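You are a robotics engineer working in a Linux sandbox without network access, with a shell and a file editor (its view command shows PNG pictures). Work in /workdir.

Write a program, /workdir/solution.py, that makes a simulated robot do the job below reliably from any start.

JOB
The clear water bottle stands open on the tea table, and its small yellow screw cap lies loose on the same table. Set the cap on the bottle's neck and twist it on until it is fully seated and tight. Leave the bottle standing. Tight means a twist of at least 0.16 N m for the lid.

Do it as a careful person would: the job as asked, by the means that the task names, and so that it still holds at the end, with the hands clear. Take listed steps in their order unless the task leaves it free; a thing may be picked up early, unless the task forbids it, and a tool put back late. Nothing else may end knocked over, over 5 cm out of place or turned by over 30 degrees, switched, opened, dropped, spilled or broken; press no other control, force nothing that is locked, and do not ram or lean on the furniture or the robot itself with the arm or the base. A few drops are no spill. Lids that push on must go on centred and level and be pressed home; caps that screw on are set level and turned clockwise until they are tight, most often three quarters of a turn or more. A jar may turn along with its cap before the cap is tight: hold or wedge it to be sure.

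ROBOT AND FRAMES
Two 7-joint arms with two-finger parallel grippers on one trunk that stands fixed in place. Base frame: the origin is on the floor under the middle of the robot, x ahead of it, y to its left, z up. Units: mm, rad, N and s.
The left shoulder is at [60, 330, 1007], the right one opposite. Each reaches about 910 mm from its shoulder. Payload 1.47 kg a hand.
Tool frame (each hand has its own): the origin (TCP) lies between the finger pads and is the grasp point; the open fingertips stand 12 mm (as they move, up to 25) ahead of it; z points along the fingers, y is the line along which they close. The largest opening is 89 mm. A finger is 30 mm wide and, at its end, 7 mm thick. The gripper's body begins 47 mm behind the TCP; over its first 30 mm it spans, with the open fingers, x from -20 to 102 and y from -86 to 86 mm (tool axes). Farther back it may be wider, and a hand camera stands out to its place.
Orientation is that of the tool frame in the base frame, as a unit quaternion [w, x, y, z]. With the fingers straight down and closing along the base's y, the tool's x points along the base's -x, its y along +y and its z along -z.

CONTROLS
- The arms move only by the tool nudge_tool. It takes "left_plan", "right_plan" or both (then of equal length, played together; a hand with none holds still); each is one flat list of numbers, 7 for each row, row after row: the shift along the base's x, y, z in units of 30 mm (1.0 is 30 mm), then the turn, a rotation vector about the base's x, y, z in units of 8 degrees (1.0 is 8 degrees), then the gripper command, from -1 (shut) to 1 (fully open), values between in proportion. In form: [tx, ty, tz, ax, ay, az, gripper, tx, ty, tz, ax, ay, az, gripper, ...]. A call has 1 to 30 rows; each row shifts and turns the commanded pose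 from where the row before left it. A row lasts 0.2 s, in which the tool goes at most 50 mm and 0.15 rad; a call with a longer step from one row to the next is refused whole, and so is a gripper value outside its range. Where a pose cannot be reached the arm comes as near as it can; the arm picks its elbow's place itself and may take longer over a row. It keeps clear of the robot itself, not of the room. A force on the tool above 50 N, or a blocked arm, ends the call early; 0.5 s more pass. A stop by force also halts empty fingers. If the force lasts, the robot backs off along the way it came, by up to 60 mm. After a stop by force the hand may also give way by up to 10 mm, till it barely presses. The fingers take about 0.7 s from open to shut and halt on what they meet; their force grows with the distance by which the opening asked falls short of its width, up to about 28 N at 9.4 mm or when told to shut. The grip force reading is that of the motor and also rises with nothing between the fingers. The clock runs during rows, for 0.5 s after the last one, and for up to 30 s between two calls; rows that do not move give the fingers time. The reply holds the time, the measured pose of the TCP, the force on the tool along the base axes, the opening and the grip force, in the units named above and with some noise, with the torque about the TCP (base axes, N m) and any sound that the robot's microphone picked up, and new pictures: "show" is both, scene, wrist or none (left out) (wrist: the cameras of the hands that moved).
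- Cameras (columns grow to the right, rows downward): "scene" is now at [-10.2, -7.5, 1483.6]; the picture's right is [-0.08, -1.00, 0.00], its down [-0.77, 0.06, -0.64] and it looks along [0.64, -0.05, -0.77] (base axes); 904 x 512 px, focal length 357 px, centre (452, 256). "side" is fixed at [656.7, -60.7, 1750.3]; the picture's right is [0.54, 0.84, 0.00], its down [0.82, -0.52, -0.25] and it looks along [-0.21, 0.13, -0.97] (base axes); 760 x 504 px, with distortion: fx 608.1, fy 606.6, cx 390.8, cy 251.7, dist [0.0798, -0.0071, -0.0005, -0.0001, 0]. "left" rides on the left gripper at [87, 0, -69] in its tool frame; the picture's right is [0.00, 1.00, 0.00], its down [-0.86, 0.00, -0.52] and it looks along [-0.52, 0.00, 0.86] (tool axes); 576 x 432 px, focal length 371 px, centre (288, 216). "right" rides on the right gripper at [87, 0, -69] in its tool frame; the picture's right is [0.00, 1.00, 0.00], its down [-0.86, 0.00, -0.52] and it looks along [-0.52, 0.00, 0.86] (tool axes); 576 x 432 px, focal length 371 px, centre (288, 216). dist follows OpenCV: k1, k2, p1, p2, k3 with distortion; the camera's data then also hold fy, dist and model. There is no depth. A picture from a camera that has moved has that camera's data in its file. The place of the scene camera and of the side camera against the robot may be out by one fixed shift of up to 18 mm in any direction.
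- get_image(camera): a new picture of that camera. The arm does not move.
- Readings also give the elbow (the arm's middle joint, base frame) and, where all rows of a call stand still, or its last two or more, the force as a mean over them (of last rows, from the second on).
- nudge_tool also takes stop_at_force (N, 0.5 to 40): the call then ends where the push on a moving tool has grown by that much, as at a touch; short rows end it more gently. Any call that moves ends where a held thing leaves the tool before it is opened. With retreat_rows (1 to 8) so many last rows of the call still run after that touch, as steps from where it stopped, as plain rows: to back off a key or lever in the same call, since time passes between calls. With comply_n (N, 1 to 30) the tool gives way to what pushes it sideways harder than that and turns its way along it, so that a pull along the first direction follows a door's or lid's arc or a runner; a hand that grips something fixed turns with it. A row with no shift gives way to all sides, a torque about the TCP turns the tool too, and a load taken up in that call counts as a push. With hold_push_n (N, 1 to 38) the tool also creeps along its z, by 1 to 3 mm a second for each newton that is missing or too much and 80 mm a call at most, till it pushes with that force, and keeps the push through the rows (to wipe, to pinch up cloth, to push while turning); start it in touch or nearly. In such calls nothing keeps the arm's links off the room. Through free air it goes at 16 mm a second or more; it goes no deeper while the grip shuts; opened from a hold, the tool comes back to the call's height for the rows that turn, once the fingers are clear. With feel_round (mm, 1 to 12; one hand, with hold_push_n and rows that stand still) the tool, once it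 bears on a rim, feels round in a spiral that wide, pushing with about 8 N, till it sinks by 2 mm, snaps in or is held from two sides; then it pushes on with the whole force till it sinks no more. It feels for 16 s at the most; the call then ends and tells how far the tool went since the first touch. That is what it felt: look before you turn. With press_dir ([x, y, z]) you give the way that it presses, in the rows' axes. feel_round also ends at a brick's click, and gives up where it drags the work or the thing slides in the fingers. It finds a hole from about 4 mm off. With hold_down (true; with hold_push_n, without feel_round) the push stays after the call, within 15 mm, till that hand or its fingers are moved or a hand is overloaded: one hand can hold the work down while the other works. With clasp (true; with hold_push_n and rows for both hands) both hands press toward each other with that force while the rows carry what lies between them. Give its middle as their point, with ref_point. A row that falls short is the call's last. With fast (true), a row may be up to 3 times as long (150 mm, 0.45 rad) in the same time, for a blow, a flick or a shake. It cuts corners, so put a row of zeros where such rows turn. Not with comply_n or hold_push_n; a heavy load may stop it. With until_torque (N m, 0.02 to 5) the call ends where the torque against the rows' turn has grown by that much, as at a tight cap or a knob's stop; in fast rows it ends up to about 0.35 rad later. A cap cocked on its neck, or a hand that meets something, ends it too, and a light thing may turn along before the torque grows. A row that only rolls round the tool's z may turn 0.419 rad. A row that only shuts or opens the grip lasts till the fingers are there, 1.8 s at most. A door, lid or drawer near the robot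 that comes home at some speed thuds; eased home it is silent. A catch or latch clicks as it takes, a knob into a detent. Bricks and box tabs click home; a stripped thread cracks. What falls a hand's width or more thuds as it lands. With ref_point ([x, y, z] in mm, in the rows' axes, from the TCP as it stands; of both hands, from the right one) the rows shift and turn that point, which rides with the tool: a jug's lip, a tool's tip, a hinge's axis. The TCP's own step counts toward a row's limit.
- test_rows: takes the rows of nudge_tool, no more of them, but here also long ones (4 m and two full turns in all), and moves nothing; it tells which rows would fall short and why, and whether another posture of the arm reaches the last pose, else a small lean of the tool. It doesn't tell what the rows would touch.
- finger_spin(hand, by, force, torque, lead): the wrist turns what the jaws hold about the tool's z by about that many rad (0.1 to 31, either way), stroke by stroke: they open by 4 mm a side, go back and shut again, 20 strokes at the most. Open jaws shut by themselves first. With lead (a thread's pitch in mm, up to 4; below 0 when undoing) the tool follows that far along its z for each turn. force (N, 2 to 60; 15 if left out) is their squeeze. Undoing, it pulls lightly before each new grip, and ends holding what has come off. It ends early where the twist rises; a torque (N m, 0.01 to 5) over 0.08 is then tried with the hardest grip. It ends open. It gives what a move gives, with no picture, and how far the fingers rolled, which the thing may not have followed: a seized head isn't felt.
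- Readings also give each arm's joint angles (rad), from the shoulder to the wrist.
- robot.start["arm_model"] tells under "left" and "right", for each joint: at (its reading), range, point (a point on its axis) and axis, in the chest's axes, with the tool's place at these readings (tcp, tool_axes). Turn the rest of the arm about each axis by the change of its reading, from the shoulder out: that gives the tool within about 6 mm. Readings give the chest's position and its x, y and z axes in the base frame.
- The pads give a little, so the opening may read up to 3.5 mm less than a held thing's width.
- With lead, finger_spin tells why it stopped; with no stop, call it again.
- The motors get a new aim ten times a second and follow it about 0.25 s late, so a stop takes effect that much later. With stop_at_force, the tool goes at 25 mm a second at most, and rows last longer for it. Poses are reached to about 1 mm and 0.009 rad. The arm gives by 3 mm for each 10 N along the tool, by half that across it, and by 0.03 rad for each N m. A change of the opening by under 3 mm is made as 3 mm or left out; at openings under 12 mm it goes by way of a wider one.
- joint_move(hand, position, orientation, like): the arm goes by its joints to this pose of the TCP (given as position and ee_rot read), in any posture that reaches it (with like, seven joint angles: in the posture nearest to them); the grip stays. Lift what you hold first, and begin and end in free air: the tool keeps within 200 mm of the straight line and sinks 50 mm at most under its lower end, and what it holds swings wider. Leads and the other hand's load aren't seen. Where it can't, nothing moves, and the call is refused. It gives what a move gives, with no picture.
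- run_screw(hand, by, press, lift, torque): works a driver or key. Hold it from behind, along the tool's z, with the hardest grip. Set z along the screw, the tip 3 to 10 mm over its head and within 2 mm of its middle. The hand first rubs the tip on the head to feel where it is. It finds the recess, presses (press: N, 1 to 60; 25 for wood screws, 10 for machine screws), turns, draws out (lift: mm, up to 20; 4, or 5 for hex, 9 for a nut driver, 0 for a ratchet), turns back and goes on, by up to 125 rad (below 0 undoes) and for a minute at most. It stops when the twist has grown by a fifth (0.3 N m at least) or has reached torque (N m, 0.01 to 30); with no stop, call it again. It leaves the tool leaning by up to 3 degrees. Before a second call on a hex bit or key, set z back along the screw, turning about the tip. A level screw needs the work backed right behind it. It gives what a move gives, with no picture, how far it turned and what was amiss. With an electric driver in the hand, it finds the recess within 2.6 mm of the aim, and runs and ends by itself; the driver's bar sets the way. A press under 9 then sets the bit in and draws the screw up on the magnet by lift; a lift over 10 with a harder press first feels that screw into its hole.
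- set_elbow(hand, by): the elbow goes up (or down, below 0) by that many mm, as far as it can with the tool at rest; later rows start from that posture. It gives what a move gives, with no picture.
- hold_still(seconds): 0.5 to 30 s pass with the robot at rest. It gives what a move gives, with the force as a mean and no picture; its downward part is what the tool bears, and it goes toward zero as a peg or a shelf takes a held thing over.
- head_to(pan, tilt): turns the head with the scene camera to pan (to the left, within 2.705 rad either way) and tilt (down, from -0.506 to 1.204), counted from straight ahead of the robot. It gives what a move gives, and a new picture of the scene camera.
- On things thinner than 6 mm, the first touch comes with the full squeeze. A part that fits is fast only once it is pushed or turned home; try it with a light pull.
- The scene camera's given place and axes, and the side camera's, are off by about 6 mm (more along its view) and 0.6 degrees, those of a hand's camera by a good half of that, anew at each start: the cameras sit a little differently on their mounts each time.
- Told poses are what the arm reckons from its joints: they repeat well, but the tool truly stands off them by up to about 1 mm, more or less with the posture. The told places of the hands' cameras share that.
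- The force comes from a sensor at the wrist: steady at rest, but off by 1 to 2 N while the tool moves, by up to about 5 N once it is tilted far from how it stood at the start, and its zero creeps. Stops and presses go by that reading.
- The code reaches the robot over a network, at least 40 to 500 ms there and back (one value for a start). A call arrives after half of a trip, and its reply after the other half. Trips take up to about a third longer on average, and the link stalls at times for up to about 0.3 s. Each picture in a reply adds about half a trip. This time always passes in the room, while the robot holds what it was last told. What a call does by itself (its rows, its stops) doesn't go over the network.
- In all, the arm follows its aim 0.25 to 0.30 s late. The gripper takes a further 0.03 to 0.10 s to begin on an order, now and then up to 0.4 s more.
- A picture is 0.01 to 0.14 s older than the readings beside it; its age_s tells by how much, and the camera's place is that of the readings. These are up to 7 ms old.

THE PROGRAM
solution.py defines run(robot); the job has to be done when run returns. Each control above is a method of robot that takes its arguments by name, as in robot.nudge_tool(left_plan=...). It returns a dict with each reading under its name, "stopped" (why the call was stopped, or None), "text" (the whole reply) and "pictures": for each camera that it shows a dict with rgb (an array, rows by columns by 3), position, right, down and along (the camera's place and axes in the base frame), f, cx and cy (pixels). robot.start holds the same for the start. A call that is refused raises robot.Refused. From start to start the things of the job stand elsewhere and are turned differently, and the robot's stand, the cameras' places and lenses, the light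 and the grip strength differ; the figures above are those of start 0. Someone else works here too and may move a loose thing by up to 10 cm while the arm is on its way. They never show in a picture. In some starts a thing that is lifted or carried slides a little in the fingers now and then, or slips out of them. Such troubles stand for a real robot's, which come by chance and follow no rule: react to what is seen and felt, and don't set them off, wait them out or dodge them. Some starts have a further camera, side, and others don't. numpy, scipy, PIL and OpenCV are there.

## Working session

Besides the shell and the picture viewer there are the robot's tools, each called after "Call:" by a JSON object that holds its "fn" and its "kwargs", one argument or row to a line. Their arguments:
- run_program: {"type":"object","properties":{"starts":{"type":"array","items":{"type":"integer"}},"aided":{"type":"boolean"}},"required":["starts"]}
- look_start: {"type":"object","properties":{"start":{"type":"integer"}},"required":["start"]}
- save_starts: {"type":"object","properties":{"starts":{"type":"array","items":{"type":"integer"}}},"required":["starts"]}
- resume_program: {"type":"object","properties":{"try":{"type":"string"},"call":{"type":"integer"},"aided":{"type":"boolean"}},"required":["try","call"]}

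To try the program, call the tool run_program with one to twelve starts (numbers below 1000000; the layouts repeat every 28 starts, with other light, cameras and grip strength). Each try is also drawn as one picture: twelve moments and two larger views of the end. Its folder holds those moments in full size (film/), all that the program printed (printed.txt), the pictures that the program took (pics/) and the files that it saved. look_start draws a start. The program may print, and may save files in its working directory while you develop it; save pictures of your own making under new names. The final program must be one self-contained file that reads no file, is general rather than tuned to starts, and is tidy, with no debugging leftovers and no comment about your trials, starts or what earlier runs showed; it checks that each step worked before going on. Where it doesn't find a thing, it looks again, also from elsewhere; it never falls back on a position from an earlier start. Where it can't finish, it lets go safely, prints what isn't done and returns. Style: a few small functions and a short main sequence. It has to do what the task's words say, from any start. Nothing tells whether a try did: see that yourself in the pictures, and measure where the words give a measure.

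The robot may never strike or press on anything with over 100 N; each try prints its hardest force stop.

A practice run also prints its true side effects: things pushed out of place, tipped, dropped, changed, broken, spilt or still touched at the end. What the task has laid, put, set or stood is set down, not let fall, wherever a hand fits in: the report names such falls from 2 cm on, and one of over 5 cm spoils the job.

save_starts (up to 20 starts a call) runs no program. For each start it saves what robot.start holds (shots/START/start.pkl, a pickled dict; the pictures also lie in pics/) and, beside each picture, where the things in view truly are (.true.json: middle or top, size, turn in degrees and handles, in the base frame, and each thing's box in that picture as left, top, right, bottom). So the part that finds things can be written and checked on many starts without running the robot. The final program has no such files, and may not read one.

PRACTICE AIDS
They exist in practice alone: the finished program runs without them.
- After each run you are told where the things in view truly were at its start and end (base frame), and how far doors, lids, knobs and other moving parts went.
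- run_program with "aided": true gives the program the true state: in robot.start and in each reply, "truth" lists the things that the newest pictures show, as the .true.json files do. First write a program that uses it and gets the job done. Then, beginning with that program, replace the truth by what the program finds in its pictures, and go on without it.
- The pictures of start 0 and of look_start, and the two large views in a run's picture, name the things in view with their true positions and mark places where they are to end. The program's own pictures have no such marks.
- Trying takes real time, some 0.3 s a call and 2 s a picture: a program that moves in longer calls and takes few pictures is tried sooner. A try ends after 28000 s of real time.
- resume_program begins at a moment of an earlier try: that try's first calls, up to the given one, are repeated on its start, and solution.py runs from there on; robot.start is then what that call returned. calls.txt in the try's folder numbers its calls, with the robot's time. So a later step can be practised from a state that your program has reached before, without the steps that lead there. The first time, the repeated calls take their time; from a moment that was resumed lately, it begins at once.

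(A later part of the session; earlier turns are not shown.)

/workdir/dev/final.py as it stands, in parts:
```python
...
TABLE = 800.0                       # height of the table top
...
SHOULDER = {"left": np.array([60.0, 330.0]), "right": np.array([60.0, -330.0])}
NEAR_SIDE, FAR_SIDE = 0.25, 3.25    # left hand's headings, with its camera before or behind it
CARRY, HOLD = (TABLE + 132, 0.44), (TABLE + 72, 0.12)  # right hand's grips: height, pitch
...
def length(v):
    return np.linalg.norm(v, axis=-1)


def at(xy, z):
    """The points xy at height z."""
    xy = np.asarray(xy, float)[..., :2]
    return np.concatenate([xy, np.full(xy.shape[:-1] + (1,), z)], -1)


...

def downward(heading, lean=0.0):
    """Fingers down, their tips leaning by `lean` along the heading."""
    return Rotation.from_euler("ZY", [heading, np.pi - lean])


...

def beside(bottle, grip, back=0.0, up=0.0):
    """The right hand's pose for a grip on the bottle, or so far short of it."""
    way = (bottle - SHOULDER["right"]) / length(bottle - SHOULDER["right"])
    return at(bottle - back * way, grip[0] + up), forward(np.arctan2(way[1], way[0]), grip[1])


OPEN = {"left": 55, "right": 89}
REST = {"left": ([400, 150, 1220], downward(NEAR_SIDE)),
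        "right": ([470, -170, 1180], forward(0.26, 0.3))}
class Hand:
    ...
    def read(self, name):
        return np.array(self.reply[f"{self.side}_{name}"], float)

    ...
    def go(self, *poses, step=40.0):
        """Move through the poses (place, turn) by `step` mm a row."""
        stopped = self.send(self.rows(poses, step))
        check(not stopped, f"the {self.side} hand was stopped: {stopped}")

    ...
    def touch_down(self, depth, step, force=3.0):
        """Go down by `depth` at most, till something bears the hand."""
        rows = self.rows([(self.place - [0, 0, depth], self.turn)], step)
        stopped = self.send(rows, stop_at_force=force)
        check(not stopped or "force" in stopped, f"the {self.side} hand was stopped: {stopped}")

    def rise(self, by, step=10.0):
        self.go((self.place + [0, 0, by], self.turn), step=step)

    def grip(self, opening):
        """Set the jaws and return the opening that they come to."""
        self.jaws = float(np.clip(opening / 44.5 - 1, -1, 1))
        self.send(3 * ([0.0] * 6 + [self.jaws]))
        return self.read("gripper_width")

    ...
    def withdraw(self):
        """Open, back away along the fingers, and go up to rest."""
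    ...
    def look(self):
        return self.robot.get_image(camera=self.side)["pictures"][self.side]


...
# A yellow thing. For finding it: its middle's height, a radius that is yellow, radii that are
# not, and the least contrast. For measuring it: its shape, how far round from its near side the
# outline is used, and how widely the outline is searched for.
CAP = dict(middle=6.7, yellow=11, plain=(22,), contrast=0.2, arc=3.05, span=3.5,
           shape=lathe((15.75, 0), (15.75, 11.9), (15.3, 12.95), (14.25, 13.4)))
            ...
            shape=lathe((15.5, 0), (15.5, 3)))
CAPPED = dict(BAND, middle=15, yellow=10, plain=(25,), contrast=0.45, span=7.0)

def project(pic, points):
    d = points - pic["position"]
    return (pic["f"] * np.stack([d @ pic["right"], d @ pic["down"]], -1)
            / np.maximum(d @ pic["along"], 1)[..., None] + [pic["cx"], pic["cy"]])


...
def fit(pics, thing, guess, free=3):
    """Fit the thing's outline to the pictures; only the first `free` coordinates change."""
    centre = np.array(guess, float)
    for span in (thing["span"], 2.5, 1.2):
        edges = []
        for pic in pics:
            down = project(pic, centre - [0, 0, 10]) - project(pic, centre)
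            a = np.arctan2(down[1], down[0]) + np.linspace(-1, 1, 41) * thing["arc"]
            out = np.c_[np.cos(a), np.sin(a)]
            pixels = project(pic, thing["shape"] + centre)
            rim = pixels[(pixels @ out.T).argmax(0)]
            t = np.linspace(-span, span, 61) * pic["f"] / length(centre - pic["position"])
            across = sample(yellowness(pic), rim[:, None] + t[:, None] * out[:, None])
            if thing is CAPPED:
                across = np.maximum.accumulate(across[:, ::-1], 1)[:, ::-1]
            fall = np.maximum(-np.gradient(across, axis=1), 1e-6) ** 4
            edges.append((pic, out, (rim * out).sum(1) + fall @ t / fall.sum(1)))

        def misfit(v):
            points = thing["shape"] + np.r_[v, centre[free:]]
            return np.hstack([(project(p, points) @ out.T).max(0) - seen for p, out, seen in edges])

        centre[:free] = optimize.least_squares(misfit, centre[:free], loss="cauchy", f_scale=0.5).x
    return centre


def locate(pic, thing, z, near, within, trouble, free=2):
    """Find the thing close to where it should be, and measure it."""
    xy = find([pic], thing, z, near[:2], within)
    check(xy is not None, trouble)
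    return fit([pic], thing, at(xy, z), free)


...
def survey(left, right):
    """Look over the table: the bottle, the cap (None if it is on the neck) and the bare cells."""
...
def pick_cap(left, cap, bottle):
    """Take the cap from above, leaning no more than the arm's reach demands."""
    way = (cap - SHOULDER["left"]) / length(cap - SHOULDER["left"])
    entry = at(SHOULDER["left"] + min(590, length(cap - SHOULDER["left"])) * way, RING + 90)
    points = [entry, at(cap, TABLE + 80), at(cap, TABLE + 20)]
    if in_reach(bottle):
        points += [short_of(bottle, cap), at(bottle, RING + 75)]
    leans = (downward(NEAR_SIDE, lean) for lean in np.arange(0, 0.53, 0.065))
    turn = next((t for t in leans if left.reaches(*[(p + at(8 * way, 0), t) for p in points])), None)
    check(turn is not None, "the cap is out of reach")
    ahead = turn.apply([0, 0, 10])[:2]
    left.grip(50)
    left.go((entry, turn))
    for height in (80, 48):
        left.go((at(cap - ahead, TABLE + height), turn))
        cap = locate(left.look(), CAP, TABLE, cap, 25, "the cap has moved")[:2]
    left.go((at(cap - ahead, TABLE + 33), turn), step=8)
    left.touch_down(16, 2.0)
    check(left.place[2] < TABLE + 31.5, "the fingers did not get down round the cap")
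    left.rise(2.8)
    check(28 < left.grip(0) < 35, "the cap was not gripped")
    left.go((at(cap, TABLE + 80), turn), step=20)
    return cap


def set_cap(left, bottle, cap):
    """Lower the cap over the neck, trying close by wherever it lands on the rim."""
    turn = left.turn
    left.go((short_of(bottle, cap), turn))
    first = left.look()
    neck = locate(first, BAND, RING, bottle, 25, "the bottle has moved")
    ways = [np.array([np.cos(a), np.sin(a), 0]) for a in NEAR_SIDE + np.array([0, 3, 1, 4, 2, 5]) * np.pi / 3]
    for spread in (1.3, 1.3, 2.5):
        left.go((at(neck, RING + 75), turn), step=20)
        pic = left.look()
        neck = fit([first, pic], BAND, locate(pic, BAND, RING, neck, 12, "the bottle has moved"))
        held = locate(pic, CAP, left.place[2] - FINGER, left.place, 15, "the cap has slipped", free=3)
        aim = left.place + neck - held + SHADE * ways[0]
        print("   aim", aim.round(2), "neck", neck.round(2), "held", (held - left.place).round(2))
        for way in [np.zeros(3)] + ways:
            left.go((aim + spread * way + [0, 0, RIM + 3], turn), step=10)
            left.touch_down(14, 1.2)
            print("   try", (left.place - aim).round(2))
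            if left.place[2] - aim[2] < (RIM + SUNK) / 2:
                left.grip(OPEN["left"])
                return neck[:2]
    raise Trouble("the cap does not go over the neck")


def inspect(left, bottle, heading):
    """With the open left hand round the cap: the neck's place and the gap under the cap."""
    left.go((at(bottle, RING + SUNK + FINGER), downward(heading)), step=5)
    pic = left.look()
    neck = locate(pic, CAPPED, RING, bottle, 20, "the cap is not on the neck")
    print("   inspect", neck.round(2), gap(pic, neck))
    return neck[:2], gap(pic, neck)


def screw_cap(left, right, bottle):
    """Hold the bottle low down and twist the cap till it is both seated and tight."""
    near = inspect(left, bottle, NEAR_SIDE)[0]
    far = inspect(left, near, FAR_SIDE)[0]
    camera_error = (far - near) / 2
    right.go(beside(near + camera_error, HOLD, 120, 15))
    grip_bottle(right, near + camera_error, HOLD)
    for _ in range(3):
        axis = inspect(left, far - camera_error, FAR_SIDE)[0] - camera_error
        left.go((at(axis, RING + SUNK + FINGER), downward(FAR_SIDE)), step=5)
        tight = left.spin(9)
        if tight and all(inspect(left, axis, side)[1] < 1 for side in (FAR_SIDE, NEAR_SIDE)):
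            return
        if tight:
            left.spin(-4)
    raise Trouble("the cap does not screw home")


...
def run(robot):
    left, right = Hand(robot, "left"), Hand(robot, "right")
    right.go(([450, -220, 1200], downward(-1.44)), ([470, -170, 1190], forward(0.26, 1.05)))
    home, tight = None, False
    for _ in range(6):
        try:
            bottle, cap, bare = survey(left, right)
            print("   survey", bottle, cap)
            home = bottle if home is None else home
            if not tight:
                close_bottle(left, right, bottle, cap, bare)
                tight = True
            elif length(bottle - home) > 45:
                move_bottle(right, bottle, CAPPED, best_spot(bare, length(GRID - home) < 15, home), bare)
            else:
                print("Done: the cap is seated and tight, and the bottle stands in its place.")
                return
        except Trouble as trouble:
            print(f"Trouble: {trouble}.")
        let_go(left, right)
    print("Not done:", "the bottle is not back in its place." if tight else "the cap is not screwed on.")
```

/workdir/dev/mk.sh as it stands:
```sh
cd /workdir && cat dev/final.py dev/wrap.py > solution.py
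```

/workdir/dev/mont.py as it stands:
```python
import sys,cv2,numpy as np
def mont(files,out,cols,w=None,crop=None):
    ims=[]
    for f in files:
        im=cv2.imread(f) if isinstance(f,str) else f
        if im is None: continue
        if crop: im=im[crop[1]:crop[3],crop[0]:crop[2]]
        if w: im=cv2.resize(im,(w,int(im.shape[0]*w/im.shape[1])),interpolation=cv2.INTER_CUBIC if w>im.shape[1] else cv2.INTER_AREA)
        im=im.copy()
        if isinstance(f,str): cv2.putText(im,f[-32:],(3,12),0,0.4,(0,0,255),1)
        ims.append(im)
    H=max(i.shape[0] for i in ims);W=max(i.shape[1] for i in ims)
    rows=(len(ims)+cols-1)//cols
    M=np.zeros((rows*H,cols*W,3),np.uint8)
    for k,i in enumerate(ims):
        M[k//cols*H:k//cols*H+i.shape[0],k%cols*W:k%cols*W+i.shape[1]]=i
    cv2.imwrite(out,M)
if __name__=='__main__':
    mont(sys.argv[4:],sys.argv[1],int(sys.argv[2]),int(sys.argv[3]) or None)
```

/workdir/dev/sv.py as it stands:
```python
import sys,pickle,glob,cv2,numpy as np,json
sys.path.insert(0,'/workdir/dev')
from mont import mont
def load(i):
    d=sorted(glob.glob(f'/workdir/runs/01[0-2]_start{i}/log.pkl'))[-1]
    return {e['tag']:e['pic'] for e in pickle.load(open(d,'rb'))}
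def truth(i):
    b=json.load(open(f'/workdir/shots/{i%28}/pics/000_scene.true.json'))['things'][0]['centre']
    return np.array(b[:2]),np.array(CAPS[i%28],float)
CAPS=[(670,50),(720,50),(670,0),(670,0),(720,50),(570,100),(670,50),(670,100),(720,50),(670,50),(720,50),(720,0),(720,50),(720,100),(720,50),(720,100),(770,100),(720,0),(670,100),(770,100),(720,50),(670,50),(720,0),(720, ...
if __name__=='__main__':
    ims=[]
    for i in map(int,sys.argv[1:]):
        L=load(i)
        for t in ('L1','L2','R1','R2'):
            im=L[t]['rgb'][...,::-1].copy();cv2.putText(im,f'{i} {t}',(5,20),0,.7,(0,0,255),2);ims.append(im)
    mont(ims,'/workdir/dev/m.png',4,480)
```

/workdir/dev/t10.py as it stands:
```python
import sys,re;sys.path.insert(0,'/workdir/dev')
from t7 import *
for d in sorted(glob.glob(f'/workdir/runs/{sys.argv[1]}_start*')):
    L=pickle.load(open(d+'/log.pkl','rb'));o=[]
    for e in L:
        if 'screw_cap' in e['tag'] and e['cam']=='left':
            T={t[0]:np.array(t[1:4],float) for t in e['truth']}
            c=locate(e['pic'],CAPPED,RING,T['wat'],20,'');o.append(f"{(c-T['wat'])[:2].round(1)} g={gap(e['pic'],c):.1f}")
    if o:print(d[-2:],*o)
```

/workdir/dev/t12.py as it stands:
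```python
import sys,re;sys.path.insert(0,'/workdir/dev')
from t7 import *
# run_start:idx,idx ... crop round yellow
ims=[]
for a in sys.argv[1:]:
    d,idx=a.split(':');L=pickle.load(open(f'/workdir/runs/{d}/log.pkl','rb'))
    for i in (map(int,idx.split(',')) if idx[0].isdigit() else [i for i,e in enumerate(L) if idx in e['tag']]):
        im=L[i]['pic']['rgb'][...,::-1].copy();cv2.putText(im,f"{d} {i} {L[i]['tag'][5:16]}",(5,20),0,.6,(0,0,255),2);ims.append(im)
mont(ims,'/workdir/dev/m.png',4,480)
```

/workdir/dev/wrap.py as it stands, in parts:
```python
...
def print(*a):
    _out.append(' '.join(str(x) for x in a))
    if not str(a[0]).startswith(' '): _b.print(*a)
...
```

```bash
cd /workdir && python3 - <<'E'
s=open('dev/final.py').read()
s=s.replace('''        def misfit(v):
            points = thing["shape"] + np.r_[v, centre[free:]]
''','''        def misfit(step):
            points = thing["shape"] + centre + np.pad(step, (0, 3 - free))
''')
s=s.replace('''centre[:free] = optimize.least_squares(misfit, centre[:free], loss="cauchy", f_scale=0.5).x''','''centre[:free] += optimize.least_squares(misfit, np.zeros(free), loss="soft_l1", f_scale=0.3).x''')
open('dev/final.py','w').write(s)
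E
python3 dev/t14.py; python3 dev/t10.py '01[34]' | grep -v score
```

```text
25 once mean [ 2.97  0.09 -0.39] std [0.78 0.53 0.77] range 0.8 5.0 slope 0.016 lean22 [ 5.   5.4 -1. ]
25 twice mean [ 2.96  0.1  -0.38] std [0.76 0.54 0.77] range 0.8 4.8 slope 0.015 lean22 [5.  5.6 5.1]
25 kin mean [ 2.77  0.09 -0.2 ] std [0.96 0.53 0.57] range 0.7 5.4 slope 0.036 lean22 [2.8 3.4 3.4]
25 near mean [ 2.79  0.1  -0.2 ] std [0.88 0.54 0.57] range 1.0 5.2 slope 0.03 lean22 [3.2 3.7 3.7]
10 once mean [ 2.97  0.16 -0.31] std [0.73 0.53 0.74] range 0.9 4.9 slope 0.019 lean22 [  5.1   5.8 -11. ]
10 twice mean [ 2.97  0.16 -0.31] std [0.74 0.53 0.74] range 0.9 4.9 slope 0.019 lean22 [4.4 5.8 5.1]
10 kin mean [ 2.84  0.16 -0.2 ] std [0.98 0.53 0.57] range 0.8 5.5 slope 0.031 lean22 [2.9 3.4 3.5]
10 near mean [ 2.86  0.18 -0.2 ] std [0.89 0.54 0.57] range 1.1 5.3 slope 0.027 lean22 [3.3 3.8 3.8]
60 once mean [ 2.88 -0.01 -0.39] std [0.8  0.53 0.83] range 0.6 4.9 slope 0.011 lean22 [4.9 5.8 0.6]
60 twice mean [ 2.77 -0.04 -0.3 ] std [0.83 0.52 0.94] range 0.4 4.3 slope 0.005 lean22 [4.9 5.5 5. ]
60 kin mean [ 2.69 -0.01 -0.2 ] std [0.93 0.52 0.57] range 0.6 5.2 slope 0.044 lean22 [2.9 3.3 3.4]
60 near mean [ 2.7 -0.  -0.2] std [0.86 0.53 0.57] range 1.0 5.0 slope 0.036 lean22 [3.2 3.6 3.6]
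29 [-2.6  0.3] g=2.9 [ 3.7 -2.2] g=2.7 [ 3.3 -2.3] g=2.8 [-3.  -0.2] g=0.0
30 [-3.6  1.8] g=3.1 [ 2.9 -0.9] g=2.9 [ 3.4 -0.8] g=3.0 [-2.8  1.6] g=0.0
33 [0.5 0.8] g=3.2 [ 0.2 -0.9] g=3.0 [-0.7 -1.3] g=2.8 [0.1 0.1] g=0.0
38 [0.4 2.3] g=3.0 [ 0.1 -1.4] g=2.4 [-0.6 -2.5] g=2.8 [0.8 1.3] g=0.0
44 [-0.5 -0.4] g=3.1 [1.9 1.4] g=3.0 [1.  1.8] g=2.9 [-1.1 -0.3] g=0.0
53 [1.1 4.7] g=3.3 [-2.5 -3. ] g=2.9 [-2.6 -3.8] g=3.1 [2.1 3.8] g=0.0
```

```bash
cd /workdir && python3 - <<'E'
s=open('dev/final.py').read()
s=s.replace('''for span in (thing["span"], 2.5, 1.2):''','for span in (6.0, 3.5, 2.0, 1.2):').replace(", span=3.5","").replace(", span=7.0","")
s=s.replace('''# not, and the least contrast. For measuring it: its shape, how far round from its near side the
# outline is used, and how widely the outline is searched for.''','''# not, and the least contrast. For measuring it: its shape, and how far round from its near side
# the outline is used.''')
open('dev/final.py','w').write(s)
E
cat > dev/t15.py <<'E'
import sys,re;sys.path.insert(0,'/workdir/dev')
from t13 import *
ims=[]
for a in sys.argv[1:]:
    d,i,x,y=a.split(':');L=pickle.load(open(f'/workdir/runs/{d}/log.pkl','rb'))
    for e in L[int(i):int(i)+4]:
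        u=project(e['pic'],np.array([float(x),float(y),807]));im=cv2.getRectSubPix(e['pic']['rgb'],(50,50),tuple(u))[...,::-1]
        ims.append(cv2.resize(im,None,fx=4,fy=4,interpolation=cv2.INTER_CUBIC))
mont(ims,'/workdir/dev/m.png',8)
E
python3 dev/t15.py 015_start45:0:720:0 015_start45:9:686:11 015_start55:0:720:0 015_start55:9:684:41 015_start55:22:691:-107 015_start45:22:690:64
```

```text
(no output)
```

View /workdir/dev/m.png

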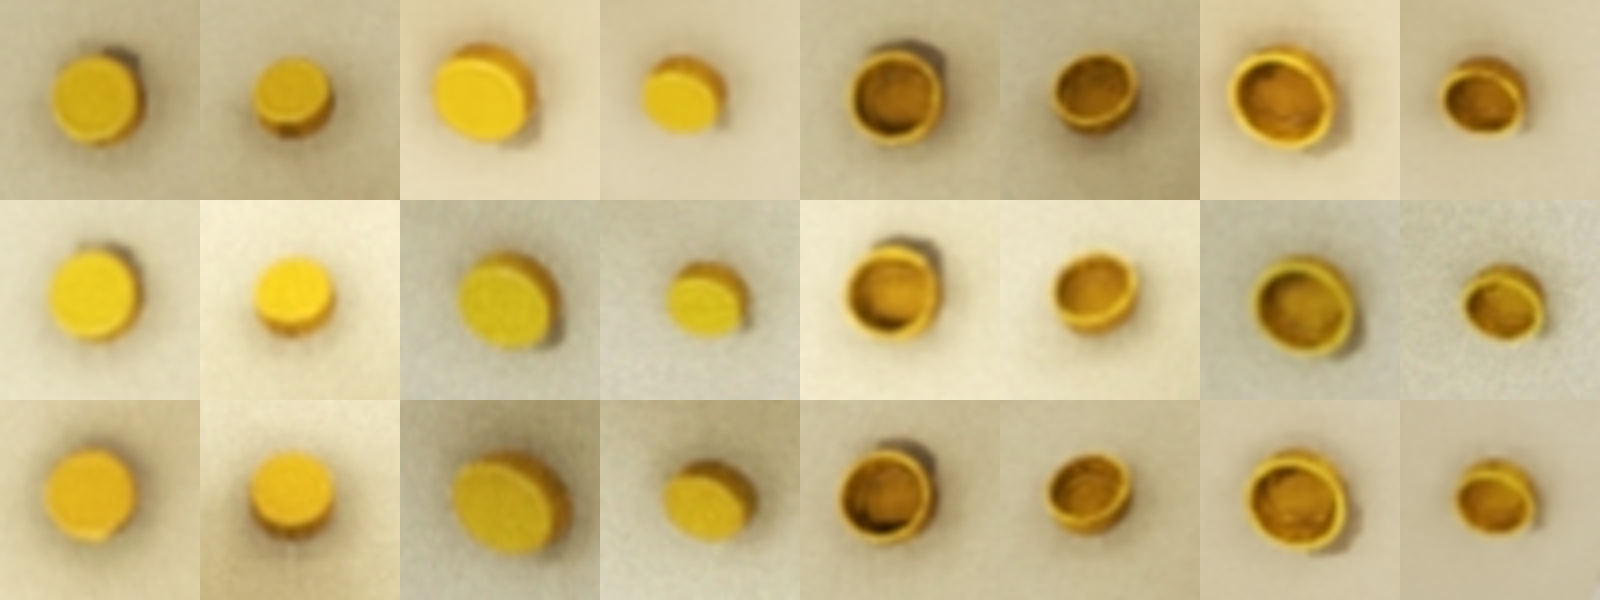

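```bash
cd /workdir && python3 - <<'E'
s=open('dev/final.py').read()
a=s.index('def downward');b=s.index('def beside')
s=s[:a]+'''def downward(lean=0.0, roll=0.0, heading=HEADING):
    """Fingers down, tips leaning along the heading; the camera is behind them till they roll."""
    return Rotation.from_euler("ZYZ", [heading, np.pi - lean, -roll])


def forward(heading, pitch):
    """Fingers along the heading, dipping by `pitch`, with the camera on top."""
    return downward(np.pi / 2 - pitch, np.pi, heading)


'''+s[b:]
s=s.replace('''NEAR_SIDE, FAR_SIDE = 0.25, 3.25    # left hand's headings, with its camera before or behind it''','''HEADING = 0.25                      # the way that the left hand leans
NEAR_SIDE, FAR_SIDE = 0.0, 3.0      # its rolls that put its camera behind it and before it''')
s=s.replace("downward(NEAR_SIDE, lean)","downward(lean)").replace("downward(NEAR_SIDE)","downward()").replace("downward(heading))","downward(roll=side))").replace("def inspect(left, bottle, heading)","def inspect(left, bottle, side)")
s=s.replace("downward(FAR_SIDE)","downward(roll=FAR_SIDE)").replace("downward(-1.44)","downward(heading=-1.44)").replace("for a in NEAR_SIDE + np","for a in HEADING + np")
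open('dev/final.py','w').write(s)
E
cat > dev/exp_flip.py <<'E'

def take(left,cap,turn):
    left.grip(50)
    left.go((at(cap, TABLE + 80), turn))
    for height in (80, 52):
        left.go((at(cap, TABLE + height), turn))
        cap = locate(left.look(), dict(CAP,contrast=.1), TABLE, cap, 25, "the cap has moved")[:2]
    left.go((at(cap, TABLE + 36), turn), step=8)
    left.touch_down(18, 2.0)
    left.rise(2.8)
    left.grip(0)
    left.rise(50,20)
def tip(left,spot,h=HEADING):
    left.go((at(spot,TABLE+36),downward(1.19,np.pi,h)),step=15)
    left.touch_down(20,2.0)
    left.grip(48)
    left.look()
def flip(left,cap,spot,h=HEADING,both=True):
    left.go(([600,100,1090],downward(.52)))
    take(left,cap,downward(.52))
    left.go((at(spot,TABLE+80),downward(.52,np.pi/2)),(at(spot,TABLE+70),downward(.6,np.pi,h)))
    tip(left,spot,h)
    if both:
        left.go((left.place+[0,0,6],left.turn),(at(spot+20*np.array([np.cos(h),np.sin(h)]),TABLE+31),downward(.35,np.pi)),step=8)
        left.look()
        left.grip(0)
        left.rise(8)
        tip(left,spot)
    left.go((left.place+[0,0,60],left.turn),(at(spot,TABLE+120),downward(.5,np.pi/2)),(at(spot,TABLE+140),downward(.4)))
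    left.withdraw()
def run(robot):
    left, right = Hand(robot, "left"), Hand(robot, "right")
    right.go(([450, -220, 1200], downward(heading=-1.44)), ([470, -170, 1190], forward(0.26, 1.05)))
    bottle, cap, bare = survey(left, right)
    spot=cap
    assert length(bottle-cap)>170
    for k in range(3):
        flip(left,cap,spot,both=k<2,h=HEADING if k<2 else np.random.default_rng().uniform(-1,.5))
        bottle, cap, bare = survey(left, right)
E
cat dev/final.py dev/exp_flip.py dev/wrap.py > solution.py; python3 -c "import solution"; python3 - <<'E'
import sys;sys.path.insert(0,'/workdir/dev')
from sv import *
print([(i,truth(i)[1].astype(int).tolist()) for i in range(28) if np.linalg.norm(truth(i)[0]-truth(i)[1])>200])
E
```

```text
[(3, [670, 0]), (5, [570, 100]), (7, [670, 100]), (11, [720, 0]), (12, [720, 50]), (15, [720, 100]), (18, [670, 100]), (21, [670, 50]), (23, [720, 50]), (25, [670, 50]), (26, [670, 50]), (27, [720, 0])]
```

Call:
{"fn": "run_program", "kwargs": {
  "starts": [3,5,7,11,12,15,18,27],
  "aided": true
}}

```text
start 3: the program ran to its end; ended at 229 s after 116 calls; force stops 0; side effects: none; picture: runs/016_start3/film.png
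truly, at the start (base frame, mm): water bottle middle [754.0, -188.0, 906.0], turned 39.0 degrees
truly, at the end (base frame, mm): water bottle middle [754.0, -188.0, 906.0], turned 39.0 degrees; mug middle [730.0, -320.0, 847.0], turned -90.0 degrees; lid middle [685.0, -19.0, 816.0], turned 40.0 degrees
truly, parts that move: kettle lid turns from 0 (shut) to 82 (open) degrees: -0 at the start, -0 to -0 on the way, -0 at the end; kettle switch turns from 0 (shut) to 14 (open) degrees: 0 at the start, 0 to 0 on the way, 0 at the end

start 5: the program ran to its end; ended at 197 s after 99 calls; force stops 0; side effects: none; picture: runs/016_start5/film.png
truly, at the start (base frame, mm): water bottle middle [814.0, -120.0, 906.0], turned -9.0 degrees; lid middle [570.0, 100.0, 806.0], turned 0.0 degrees; mug middle [630.0, -220.0, 847.0], turned -90.0 degrees
truly, at the end (base frame, mm): water bottle middle [814.0, -120.0, 906.0], turned -9.0 degrees; lid middle [607.0, 105.0, 806.0], turned -71.0 degrees; kettle switch middle [713.0, 43.0, 838.0], turned to 0.0 degrees (shut 0.0, open 14.0); kettle middle [810.0, 67.0, 914.0], turned -90.0 degrees; kettle base middle [810.0, 98.0, 811.0], turned -90.0 degrees; kettle lid middle [811.0, 95.0, 1015.0], turned to -0.0 degrees (shut 0.0, open 82.0); mug middle [630.0, -220.0, 847.0], turned -90.0 degrees; mug middle [710.0, -350.0, 847.0], turned -90.0 degrees
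truly, parts that move: kettle lid turns from 0 (shut) to 82 (open) degrees: -0 at the start, -0 to -0 on the way, -0 at the end; kettle switch turns from 0 (shut) to 14 (open) degrees: 0 at the start, 0 to 0 on the way, 0 at the end
EXC <run_path>.Trouble: the left hand was stopped: stopped in row 22 (left hand): the held thing left the tool; the commanded pose is now the measured one

start 7: the program ran to its end; ended at 46 s after 23 calls; force stops 0; side effects: none; picture: runs/016_start7/film.png
truly, at the start (base frame, mm): water bottle middle [628.0, -177.0, 906.0], turned -145.0 degrees
truly, at the end (base frame, mm): water bottle middle [628.0, -177.0, 906.0], turned -145.0 degrees; lid middle [802.0, 67.0, 806.0], turned 31.0 degrees; kettle switch middle [813.0, 43.0, 838.0], turned to 0.0 degrees (shut 0.0, open 14.0); kettle middle [910.0, 67.0, 914.0], turned -90.0 degrees; kettle base middle [910.0, 98.0, 811.0], turned -90.0 degrees; kettle lid middle [911.0, 95.0, 1015.0], turned to -0.0 degrees (shut 0.0, open 82.0); mug middle [730.0, -220.0, 847.0], turned -90.0 degrees
truly, parts that move: kettle lid turns from 0 (shut) to 82 (open) degrees: -0 at the start, -0 to -0 on the way, -0 at the end; kettle switch turns from 0 (shut) to 14 (open) degrees: 0 at the start, 0 to 0 on the way, 0 at the end
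EXC <run_path>.Trouble: the left hand was stopped: stopped in row 18 (left hand): the held thing left the tool; the commanded pose is now the measured one

start 11: the program ran to its end; ended at 50 s after 23 calls; force stops 0; side effects: none; picture: runs/016_start11/film.png
truly, at the start (base frame, mm): water bottle middle [740.0, -201.0, 906.0], turned 166.0 degrees
truly, at the end (base frame, mm): 
truly, parts that move: kettle lid turns from 0 (shut) to 82 (open) degrees: -0 at the start, -0 to -0 on the way, -0 at the end; kettle switch turns from 0 (shut) to 14 (open) degrees: 0 at the start, 0 to 0 on the way, 0 at the end
EXC <run_path>.Trouble: the left hand was stopped: stopped in row 18 (left hand): the held thing left the tool; the commanded pose is now the measured one

start 12: the program ran to its end; ended at 126 s after 69 calls; force stops 0; side effects: none; picture: runs/016_start12/film.png
truly, at the start (base frame, mm): water bottle middle [887.0, -242.0, 906.0], turned 91.0 degrees
truly, at the end (base frame, mm): water bottle middle [887.0, -242.0, 906.0], turned 91.0 degrees; lid middle [767.0, 60.0, 806.0], turned 159.0 degrees; kettle switch middle [863.0, -7.0, 838.0], turned to 0.0 degrees (shut 0.0, open 14.0); kettle base middle [960.0, 48.0, 811.0], turned -90.0 degrees; kettle middle [960.0, 17.0, 914.0], turned -90.0 degrees; kettle lid middle [961.0, 45.0, 1015.0], turned to -0.0 degrees (shut 0.0, open 82.0); mug middle [780.0, -270.0, 847.0], turned -90.0 degrees
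truly, parts that move: kettle lid turns from 0 (shut) to 82 (open) degrees: -0 at the start, -0 to -0 on the way, -0 at the end; kettle switch turns from 0 (shut) to 14 (open) degrees: 0 at the start, 0 to 0 on the way, 0 at the end
EXC <run_path>.Trouble: the left hand was stopped: stopped in row 1 (left hand): the held thing left the tool; the commanded pose is now the measured one

start 15: the program ran to its end; ended at 44 s after 23 calls; force stops 0; side effects: none; picture: runs/016_start15/film.png
truly, at the start (base frame, mm): water bottle middle [676.0, -166.0, 906.0], turned -49.0 degrees
truly, at the end (base frame, mm): water bottle middle [676.0, -166.0, 906.0], turned -49.0 degrees; lid middle [784.0, 99.0, 806.0], turned 105.0 degrees; kettle switch middle [863.0, 43.0, 838.0], turned to 0.0 degrees (shut 0.0, open 14.0); kettle middle [960.0, 67.0, 914.0], turned -90.0 degrees; kettle base middle [960.0, 98.0, 811.0], turned -90.0 degrees; kettle lid middle [961.0, 95.0, 1015.0], turned to -0.0 degrees (shut 0.0, open 82.0); mug middle [780.0, -220.0, 847.0], turned -90.0 degrees
truly, parts that move: kettle lid turns from 0 (shut) to 82 (open) degrees: -0 at the start, -0 to -0 on the way, -0 at the end; kettle switch turns from 0 (shut) to 14 (open) degrees: 0 at the start, 0 to 0 on the way, 0 at the end
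EXC <run_path>.Trouble: the left hand was stopped: stopped in row 10 (left hand): the held thing left the tool; the commanded pose is now the measured one

start 18: the program ran to its end; ended at 60 s after 33 calls; force stops 0; side effects: none; picture: runs/016_start18/film.png
truly, at the start (base frame, mm): water bottle middle [629.0, -205.0, 906.0], turned -72.0 degrees
truly, at the end (base frame, mm): water bottle middle [629.0, -205.0, 906.0], turned -72.0 degrees; lid middle [670.0, 100.0, 806.0], turned 41.0 degrees; kettle switch middle [813.0, 43.0, 838.0], turned to 0.0 degrees (shut 0.0, open 14.0); kettle base middle [910.0, 98.0, 811.0], turned -90.0 degrees; kettle middle [910.0, 67.0, 914.0], turned -90.0 degrees; kettle lid middle [911.0, 95.0, 1015.0], turned to -0.0 degrees (shut 0.0, open 82.0); mug middle [730.0, -220.0, 847.0], turned -90.0 degrees
truly, parts that move: kettle lid turns from 0 (shut) to 82 (open) degrees: -0 at the start, -0 to -0 on the way, -0 at the end; kettle switch turns from 0 (shut) to 14 (open) degrees: 0 at the start, 0 to 0 on the way, 0 at the end
EXC <run_path>.Trouble: the left hand was stopped: stopped in row 1 (left hand): the held thing left the tool; the commanded pose is now the measured one

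start 27: the program ran to its end; ended at 221 s after 116 calls; force stops 0; side effects: none; picture: runs/016_start27/film.png
truly, at the start (base frame, mm): water bottle middle [871.0, -255.0, 906.0], turned 73.0 degrees
truly, at the end (base frame, mm): water bottle middle [871.0, -255.0, 906.0], turned 73.0 degrees
truly, parts that move: kettle lid turns from 0 (shut) to 82 (open) degrees: -0 at the start, -0 to -0 on the way, -0 at the end; kettle switch turns from 0 (shut) to 14 (open) degrees: 0 at the start, 0 to 0 on the way, 0 at the end
```

```bash
cd /workdir && f(){ grep -v "^\[.*test\|score\|go<survey" runs/016_start$1/dev.txt | sed -E 's/; the commanded.*//; s/ Tz=\S+//; s/\(.wat[^)]*\),? ?//; s/stopped in (row [0-9]+).*changed by.*/touch \1/' | cut -c1-220; }; f 27 | sed -n 5,42p; for s in 27 3; do f $s | grep "look<tip\|look<flip" ; done; for s in 5 7 11 12 15 18; do echo == $s; f $s | grep "^\[" | tail -5; done
```

```text
[9] pic3 left look<survey []
[11] t=30 l go<flip p=[599.1, 101.0, 1090.5] F=[0.5, 0.7, 1.4] w=88.8 q=[0.5, 0.1, 0.0, 1.8, -0.4, 1.0, -2.2]  
[12] t=31 l grip<take<flip p=[599.1, 101.1, 1090.4] F=[0.5, 0.8, 1.6] w=50.0 q=[0.5, 0.1, 0.0, 1.8, -0.4, 1.0, -2.2]  
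[13] t=33 l go<take<flip p=[723.4, 1.2, 879.3] F=[0.6, 0.6, 1.4] w=50.0 q=[0.6, 0.8, -0.0, 1.3, -0.5, 0.7, -2.0]  
[14] t=34 l go<take<flip p=[723.8, 2.7, 881.0] F=[0.3, 0.8, 1.4] w=50.0 q=[0.6, 0.8, -0.0, 1.3, -0.5, 0.7, -2.0]  
[15] pic4 left look<take<flip [('lid', 720, 0, 806, 0, 0)]
[16] t=36 l go<take<flip p=[722.7, -0.1, 850.7] F=[0.5, 0.6, 1.2] w=50.0 q=[0.6, 0.8, -0.0, 1.3, -0.5, 0.7, -2.0]  
[17] pic5 left look<take<flip [('lid', 720, 0, 806, 0, 0)]
[18] t=37 l go<take<flip p=[723.4, 1.2, 836.7] F=[0.6, 0.7, 1.7] w=50.0 q=[0.6, 0.9, -0.0, 1.3, -0.5, 0.7, -2.0]  
[19] t=39 l touch_down<take<flip p=[723.4, 0.5, 827.3] F=[0.7, 0.7, 2.2] w=50.0 q=[0.6, 0.9, -0.1, 1.3, -0.5, 0.7, -2.0] touch row 8
[20] t=40 l go<rise<take<flip p=[723.3, 0.8, 830.2] F=[0.6, 0.7, 1.4] w=50.0 q=[0.6, 0.9, -0.0, 1.3, -0.5, 0.7, -2.0]  
[21] t=42 l grip<take<flip p=[723.3, 0.8, 830.2] F=[0.6, 0.9, 1.5] w=31.5 q=[0.6, 0.9, -0.0, 1.3, -0.5, 0.7, -2.0]  
[22] t=43 l go<rise<take<flip p=[723.4, 1.2, 879.6] F=[0.6, 0.8, 1.3] w=31.5 q=[0.6, 0.8, -0.0, 1.3, -0.5, 0.8, -2.0]  
[23] t=49 l go<flip p=[723.0, 1.9, 869.2] F=[0.9, 1.1, 1.5] w=31.5 q=[1.0, 0.9, -0.7, 1.4, 0.1, 0.6, 0.9]  
[24] t=52 l go<tip<flip p=[724.5, 2.1, 836.1] F=[2.4, 1.8, 2.9] w=31.5 q=[1.4, 1.4, -1.2, 1.6, 0.0, 0.1, 1.4]  
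[25] t=54 l touch_down<tip<flip p=[724.5, 1.3, 823.5] F=[2.2, 1.8, 3.9] w=31.5 q=[1.4, 1.5, -1.2, 1.6, 0.1, 0.1, 1.4] touch row 10
[26] t=56 l grip<tip<flip p=[724.4, 2.6, 823.3] F=[2.3, 2.1, 3.1] w=47.7 q=[1.4, 1.5, -1.2, 1.6, 0.1, 0.1, 1.4]  
[27] pic6 left look<tip<flip [('lid', 749, 13, 816, 90, -73)]
[28] t=58 l go<flip p=[743.5, 6.0, 830.8] F=[0.2, 0.2, 0.9] w=47.7 q=[0.7, 1.0, -0.4, 1.0, 0.2, 0.9, 0.7]  
[29] pic7 left look<flip [('lid', 749, 13, 816, 90, -73)]
[30] t=60 l grip<flip p=[743.4, 6.5, 830.8] F=[0.4, 0.5, 0.9] w=31.3 q=[0.7, 1.0, -0.4, 1.0, 0.2, 0.9, 0.7]  
[31] t=60 l go<rise<flip p=[743.4, 6.4, 838.8] F=[0.3, 0.5, 0.5] w=31.3 q=[0.7, 1.0, -0.4, 1.0, 0.2, 0.9, 0.7]  
[32] t=63 l go<tip<flip p=[724.2, 2.1, 837.6] F=[2.3, 1.9, 3.0] w=31.3 q=[1.4, 1.4, -1.2, 1.6, -0.0, 0.1, 1.5]  
[33] t=65 l touch_down<tip<flip p=[724.1, 2.1, 823.5] F=[2.2, 1.9, 3.7] w=31.3 q=[1.4, 1.4, -1.2, 1.6, -0.0, 0.1, 1.5] touch row 10
[34] t=67 l grip<tip<flip p=[724.1, 2.1, 823.5] F=[2.2, 2.0, 3.2] w=48.3 q=[1.4, 1.4, -1.2, 1.6, -0.0, 0.1, 1.5]  
[35] pic8 left look<tip<flip []
[36] t=73 l go<flip p=[724.1, 2.6, 939.0] F=[0.5, 0.8, 1.2] w=48.3 q=[0.4, 0.8, 0.2, 1.0, -0.5, 1.0, -2.2]  
[37] t=74 l grip<withdraw<flip p=[724.0, 2.4, 938.9] F=[0.4, 0.6, 1.2] w=55.2 q=[0.4, 0.8, 0.2, 1.0, -0.5, 1.0, -2.2]  
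[38] t=77 l go<withdraw<flip p=[682.5, -8.8, 1091.0] F=[0.2, 0.8, 1.2] w=55.2 q=[0.5, 0.7, 0.2, 0.7, -0.5, 1.4, -2.2]  
[39] t=79 l go<withdraw<flip p=[399.5, 150.5, 1219.0] F=[-0.1, 0.4, 0.5] w=88.8 q=[0.2, -0.2, 0.2, 1.5, 0.0, 1.8, -2.4]  
[41] pic9 right look<survey []
[43] pic10 right look<survey []
[45] pic11 left look<survey []
[47] pic12 left look<survey []
[49] t=100 l go<flip p=[600.0, 99.6, 1090.2] F=[0.5, 0.6, 1.3] w=88.8 q=[0.2, 0.1, 0.3, 1.8, -0.5, 1.0, -2.2]  
[50] t=102 l grip<take<flip p=[599.9, 99.6, 1090.4] F=[0.5, 0.8, 1.7] w=50.0 q=[0.2, 0.1, 0.3, 1.8, -0.5, 1.0, -2.2]  
[51] t=105 l go<take<flip p=[734.7, 7.0, 880.4] F=[0.6, 0.6, 1.4] w=50.0 q=[0.4, 0.8, 0.2, 1.2, -0.7, 0.8, -2.0]  
[52] t=106 l go<take<flip p=[734.9, 6.3, 879.1] F=[0.6, 0.5, 1.5] w=50.0 q=[0.4, 0.8, 0.2, 1.2, -0.7, 0.8, -2.0]  
[27] pic6 left look<tip<flip [('lid', 749, 13, 816, 90, -73)]
[29] pic7 left look<flip [('lid', 749, 13, 816, 90, -73)]
[35] pic8 left look<tip<flip []
[65] pic15 left look<tip<flip [('lid', 779, 6, 806, 180, 144)]
[67] pic16 left look<flip [('lid', 779, 6, 806, 180, 144)]
[73] pic17 left look<tip<flip [('lid', 778, 14, 806, 180, 143)]
[103] pic24 left look<tip<flip []
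[27] pic6 left look<tip<flip [('lid', 696, 12, 816, 90, 104)]
[29] pic7 left look<flip [('lid', 696, 12, 816, 90, 104)]
[35] pic8 left look<tip<flip [('lid', 674, 5, 806, 180, 33)]
[65] pic15 left look<tip<flip [('lid', 693, 13, 816, 90, -76)]
[67] pic16 left look<flip [('lid', 693, 13, 816, 90, -76)]
[73] pic17 left look<tip<flip [('lid', 673, 1, 806, 0, 8)]
[103] pic24 left look<tip<flip [('lid', 685, -19, 816, 90, 40)]
== 5
[95] t=187 l touch_down<take<flip p=[630.7, 103.4, 827.7] F=[-0.9, -0.8, 1.5] w=49.9 q=[1.0, 0.6, -0.6, 2.0, -0.2, 0.3, -2.2] touch row 8
[96] t=188 l go<rise<take<flip p=[630.4, 104.6, 830.4] F=[-0.8, -0.9, 1.1] w=49.9 q=[1.0, 0.5, -0.6, 2.0, -0.2, 0.3, -2.2]  
[97] t=190 l grip<take<flip p=[630.6, 104.4, 830.5] F=[-0.9, -1.0, 1.1] w=31.2 q=[1.0, 0.5, -0.6, 2.0, -0.2, 0.3, -2.2]  
[98] t=192 l go<rise<take<flip p=[630.1, 104.6, 879.7] F=[-1.0, -0.6, 0.9] w=31.2 q=[1.0, 0.4, -0.6, 2.0, -0.3, 0.4, -2.2]  
[99] t=197 l go<flip p=[570.2, 95.1, 871.5] F=[-1.0, -0.5, 0.7] w=0.0 q=[1.6, 0.5, -1.1, 2.3, 0.5, 0.2, -0.1] stopped in row 22 (left hand): the held thing left the tool
== 7
[19] t=37 l touch_down<take<flip p=[669.6, 101.1, 827.5] F=[-0.4, 0.1, 0.7] w=49.9 q=[0.6, 0.6, -0.2, 1.8, -0.6, 0.4, -2.0] touch row 7
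[20] t=38 l go<rise<take<flip p=[669.6, 101.3, 829.8] F=[-0.4, 0.0, 0.4] w=49.9 q=[0.6, 0.6, -0.2, 1.8, -0.6, 0.4, -2.0]  
[21] t=40 l grip<take<flip p=[669.6, 101.0, 830.1] F=[-0.4, 0.2, 0.3] w=31.7 q=[0.6, 0.6, -0.2, 1.8, -0.6, 0.4, -2.0]  
[22] t=41 l go<rise<take<flip p=[669.3, 100.8, 879.9] F=[-0.3, 0.4, -0.1] w=31.7 q=[0.6, 0.5, -0.2, 1.8, -0.5, 0.5, -2.0]  
[23] t=46 l go<flip p=[668.6, 100.3, 876.5] F=[-0.2, 0.3, 0.1] w=0.0 q=[1.0, 0.5, -0.6, 1.9, -0.1, 0.4, -0.1] stopped in row 18 (left hand): the held thing left the tool
== 11
[19] t=41 l touch_down<take<flip p=[718.1, 3.4, 826.9] F=[-0.5, 0.0, 1.0] w=50.0 q=[0.6, 0.8, -0.1, 1.3, -0.5, 0.6, -2.0] touch row 8
[20] t=42 l go<rise<take<flip p=[718.4, 3.4, 830.2] F=[-0.4, -0.5, 0.6] w=50.0 q=[0.6, 0.8, -0.1, 1.4, -0.5, 0.6, -2.0]  
[21] t=44 l grip<take<flip p=[718.3, 4.2, 830.0] F=[-0.4, -0.2, 0.2] w=31.6 q=[0.6, 0.8, -0.1, 1.3, -0.5, 0.6, -2.0]  
[22] t=46 l go<rise<take<flip p=[718.1, 3.4, 879.7] F=[-0.6, -0.2, 0.4] w=31.6 q=[0.6, 0.8, -0.1, 1.3, -0.5, 0.7, -2.0]  
[23] t=50 l go<flip p=[717.3, 8.0, 876.0] F=[-0.4, 0.3, 0.1] w=0.0 q=[0.9, 0.8, -0.5, 1.4, -0.0, 0.6, -0.1] stopped in row 18 (left hand): the held thing left the tool
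== 12
[65] pic15 left look<tip<flip []
[66] t=124 l go<flip p=[741.9, 57.6, 831.3] F=[0.0, 0.2, -0.3] w=47.9 q=[0.6, 0.9, -0.3, 1.2, -0.0, 0.8, 0.7]  
[67] pic16 left look<flip []
[68] t=126 l grip<flip p=[742.4, 56.7, 835.0] F=[-0.2, 0.1, 4.1] w=0.0 q=[0.6, 0.9, -0.3, 1.2, -0.0, 0.8, 0.7]  
[69] t=126 l go<rise<flip p=[742.2, 57.7, 839.2] F=[-0.3, 0.3, -0.2] w=0.0 q=[0.6, 0.9, -0.3, 1.2, -0.0, 0.8, 0.7] stopped in row 1 (left hand): the held thing left the tool
== 15
[19] t=38 l touch_down<take<flip p=[717.0, 95.4, 827.3] F=[-0.1, 0.0, 0.4] w=50.0 q=[0.6, 0.7, -0.3, 1.6, -0.4, 0.4, -2.1] touch row 8
[20] t=39 l go<rise<take<flip p=[717.0, 95.3, 829.3] F=[0.1, -0.1, -0.2] w=50.0 q=[0.6, 0.7, -0.3, 1.6, -0.4, 0.4, -2.1]  
[21] t=40 l grip<take<flip p=[716.9, 95.2, 830.0] F=[0.3, -0.2, -0.2] w=31.6 q=[0.6, 0.7, -0.3, 1.6, -0.4, 0.4, -2.1]  
[22] t=42 l go<rise<take<flip p=[717.0, 95.6, 880.3] F=[0.5, 0.2, -0.6] w=31.6 q=[0.6, 0.6, -0.2, 1.6, -0.4, 0.5, -2.2]  
[23] t=44 l go<flip p=[720.5, 96.2, 880.3] F=[0.1, 0.0, 0.0] w=0.0 q=[0.8, 0.7, -0.4, 1.6, -0.1, 0.5, -1.3] stopped in row 10 (left hand): the held thing left the tool
== 18
[29] pic7 left look<flip [('lid', 695, 104, 816, 90, 102)]
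[30] t=56 l grip<flip p=[689.2, 105.3, 830.1] F=[0.0, -0.3, -0.2] w=31.6 q=[1.0, 0.8, -0.8, 1.6, 0.6, 0.6, 0.3]  
[31] t=57 l go<rise<flip p=[689.1, 105.1, 838.6] F=[-0.1, 0.0, -0.4] w=31.6 q=[1.0, 0.8, -0.8, 1.6, 0.5, 0.7, 0.3]  
[32] t=59 l go<tip<flip p=[670.7, 99.9, 836.0] F=[-0.7, -0.4, 0.0] w=29.4 q=[1.5, 1.3, -1.1, 2.0, 0.8, -0.2, 0.7]  
[33] t=60 l touch_down<tip<flip p=[671.0, 100.1, 835.8] F=[0.0, -0.2, -0.4] w=0.0 q=[1.5, 1.3, -1.1, 2.0, 0.8, -0.2, 0.7] stopped in row 1 (left hand): the held thing left the tool
```

```bash
cd /workdir && f(){ grep -v "^\[.*test\|score\|go<survey" runs/016_start$1/dev.txt | sed -E 's/; the commanded.*//; s/ Tz=\S+//; s/ q=\[[^]]*\]//; s/\(.wat[^)]*\),? ?//; s/stopped in (row [0-9]+).*changed by.*/touch \1/' | cut -c1-220; }; f 27 | sed -n 43,56p; f 12 | sed -n 43,56p; f 5 | grep "look<tip\|look<flip"; python3 dev/t12.py 016_start27:6,7,8,14,15,24 016_start3:14,15,16,17,24 016_start12:15
```

```text
[53] pic13 left look<take<flip []
[54] t=108 l go<take<flip p=[733.3, 3.3, 854.1] F=[1.2, 0.2, 2.5] w=50.0  
[55] pic14 left look<take<flip []
[56] t=109 l go<take<flip p=[727.9, 5.8, 833.3] F=[0.8, 0.7, 1.6] w=50.0  
[57] t=111 l touch_down<take<flip p=[727.5, 5.2, 827.3] F=[0.9, 0.6, 2.2] w=50.0 touch row 6
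[58] t=112 l go<rise<take<flip p=[727.4, 5.3, 829.8] F=[0.7, 0.6, 1.7] w=50.0  
[59] t=114 l grip<take<flip p=[727.9, 5.5, 830.2] F=[0.6, 0.3, 2.9] w=31.3  
[60] t=115 l go<rise<take<flip p=[728.0, 5.3, 879.8] F=[0.4, 0.8, 1.6] w=31.3  
[61] t=121 l go<flip p=[723.7, 1.2, 869.6] F=[0.5, 0.8, 1.6] w=31.3  
[62] t=122 l go<tip<flip p=[725.4, 2.8, 837.6] F=[2.1, 2.1, 3.3] w=31.3  
[63] t=125 l touch_down<tip<flip p=[724.2, 2.3, 823.4] F=[2.9, 2.2, 3.9] w=31.3 touch row 10
[64] t=126 l grip<tip<flip p=[724.2, 2.3, 823.4] F=[2.4, 2.0, 3.2] w=48.3  
[65] pic15 left look<tip<flip [('lid', 779, 6, 806, 180, 144)]
[66] t=129 l go<flip p=[743.2, 7.5, 831.1] F=[0.3, 0.7, 0.9] w=48.3  
[53] pic13 left look<take<flip [('lid', 717, 49, 806, 180, -9)]
[54] t=103 l go<take<flip p=[719.8, 51.0, 852.5] F=[-0.1, 0.3, -0.4] w=49.7  
[55] pic14 left look<take<flip [('lid', 717, 49, 806, 180, -9)]
[56] t=105 l go<take<flip p=[722.0, 52.2, 836.1] F=[-0.4, 0.0, -0.5] w=49.7  
[57] t=107 l touch_down<take<flip p=[721.9, 52.3, 827.5] F=[-0.3, -0.3, 0.0] w=49.7 touch row 8
[58] t=108 l go<rise<take<flip p=[722.0, 52.6, 830.9] F=[-0.3, 0.5, -0.2] w=49.7  
[59] t=109 l grip<take<flip p=[722.0, 52.6, 830.4] F=[-0.4, 0.4, 0.1] w=30.8  
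[60] t=110 l go<rise<take<flip p=[721.4, 53.2, 880.1] F=[-0.1, 0.2, -0.5] w=30.8  
[61] t=116 l go<flip p=[722.6, 51.7, 869.2] F=[-0.3, 0.5, -0.4] w=30.8  
[62] t=118 l go<tip<flip p=[721.4, 52.0, 837.2] F=[-0.9, 0.4, -0.5] w=30.8  
[63] t=120 l touch_down<tip<flip p=[721.4, 51.4, 823.7] F=[-1.5, 0.1, 0.2] w=30.8 touch row 10
[64] t=122 l grip<tip<flip p=[721.4, 51.4, 823.7] F=[-1.4, 0.3, -0.4] w=47.9  
[65] pic15 left look<tip<flip []
[66] t=124 l go<flip p=[741.9, 57.6, 831.3] F=[0.0, 0.2, -0.3] w=47.9  
[27] pic6 left look<tip<flip [('lid', 569, 104, 806, 180, -10)]
[29] pic7 left look<flip [('lid', 569, 104, 806, 180, -10)]
[35] pic8 left look<tip<flip [('lid', 565, 93, 806, 180, -21)]
[65] pic15 left look<tip<flip [('lid', 627, 103, 806, 180, 119)]
[67] pic16 left look<flip [('lid', 627, 103, 806, 180, 119)]
[73] pic17 left look<tip<flip []
```

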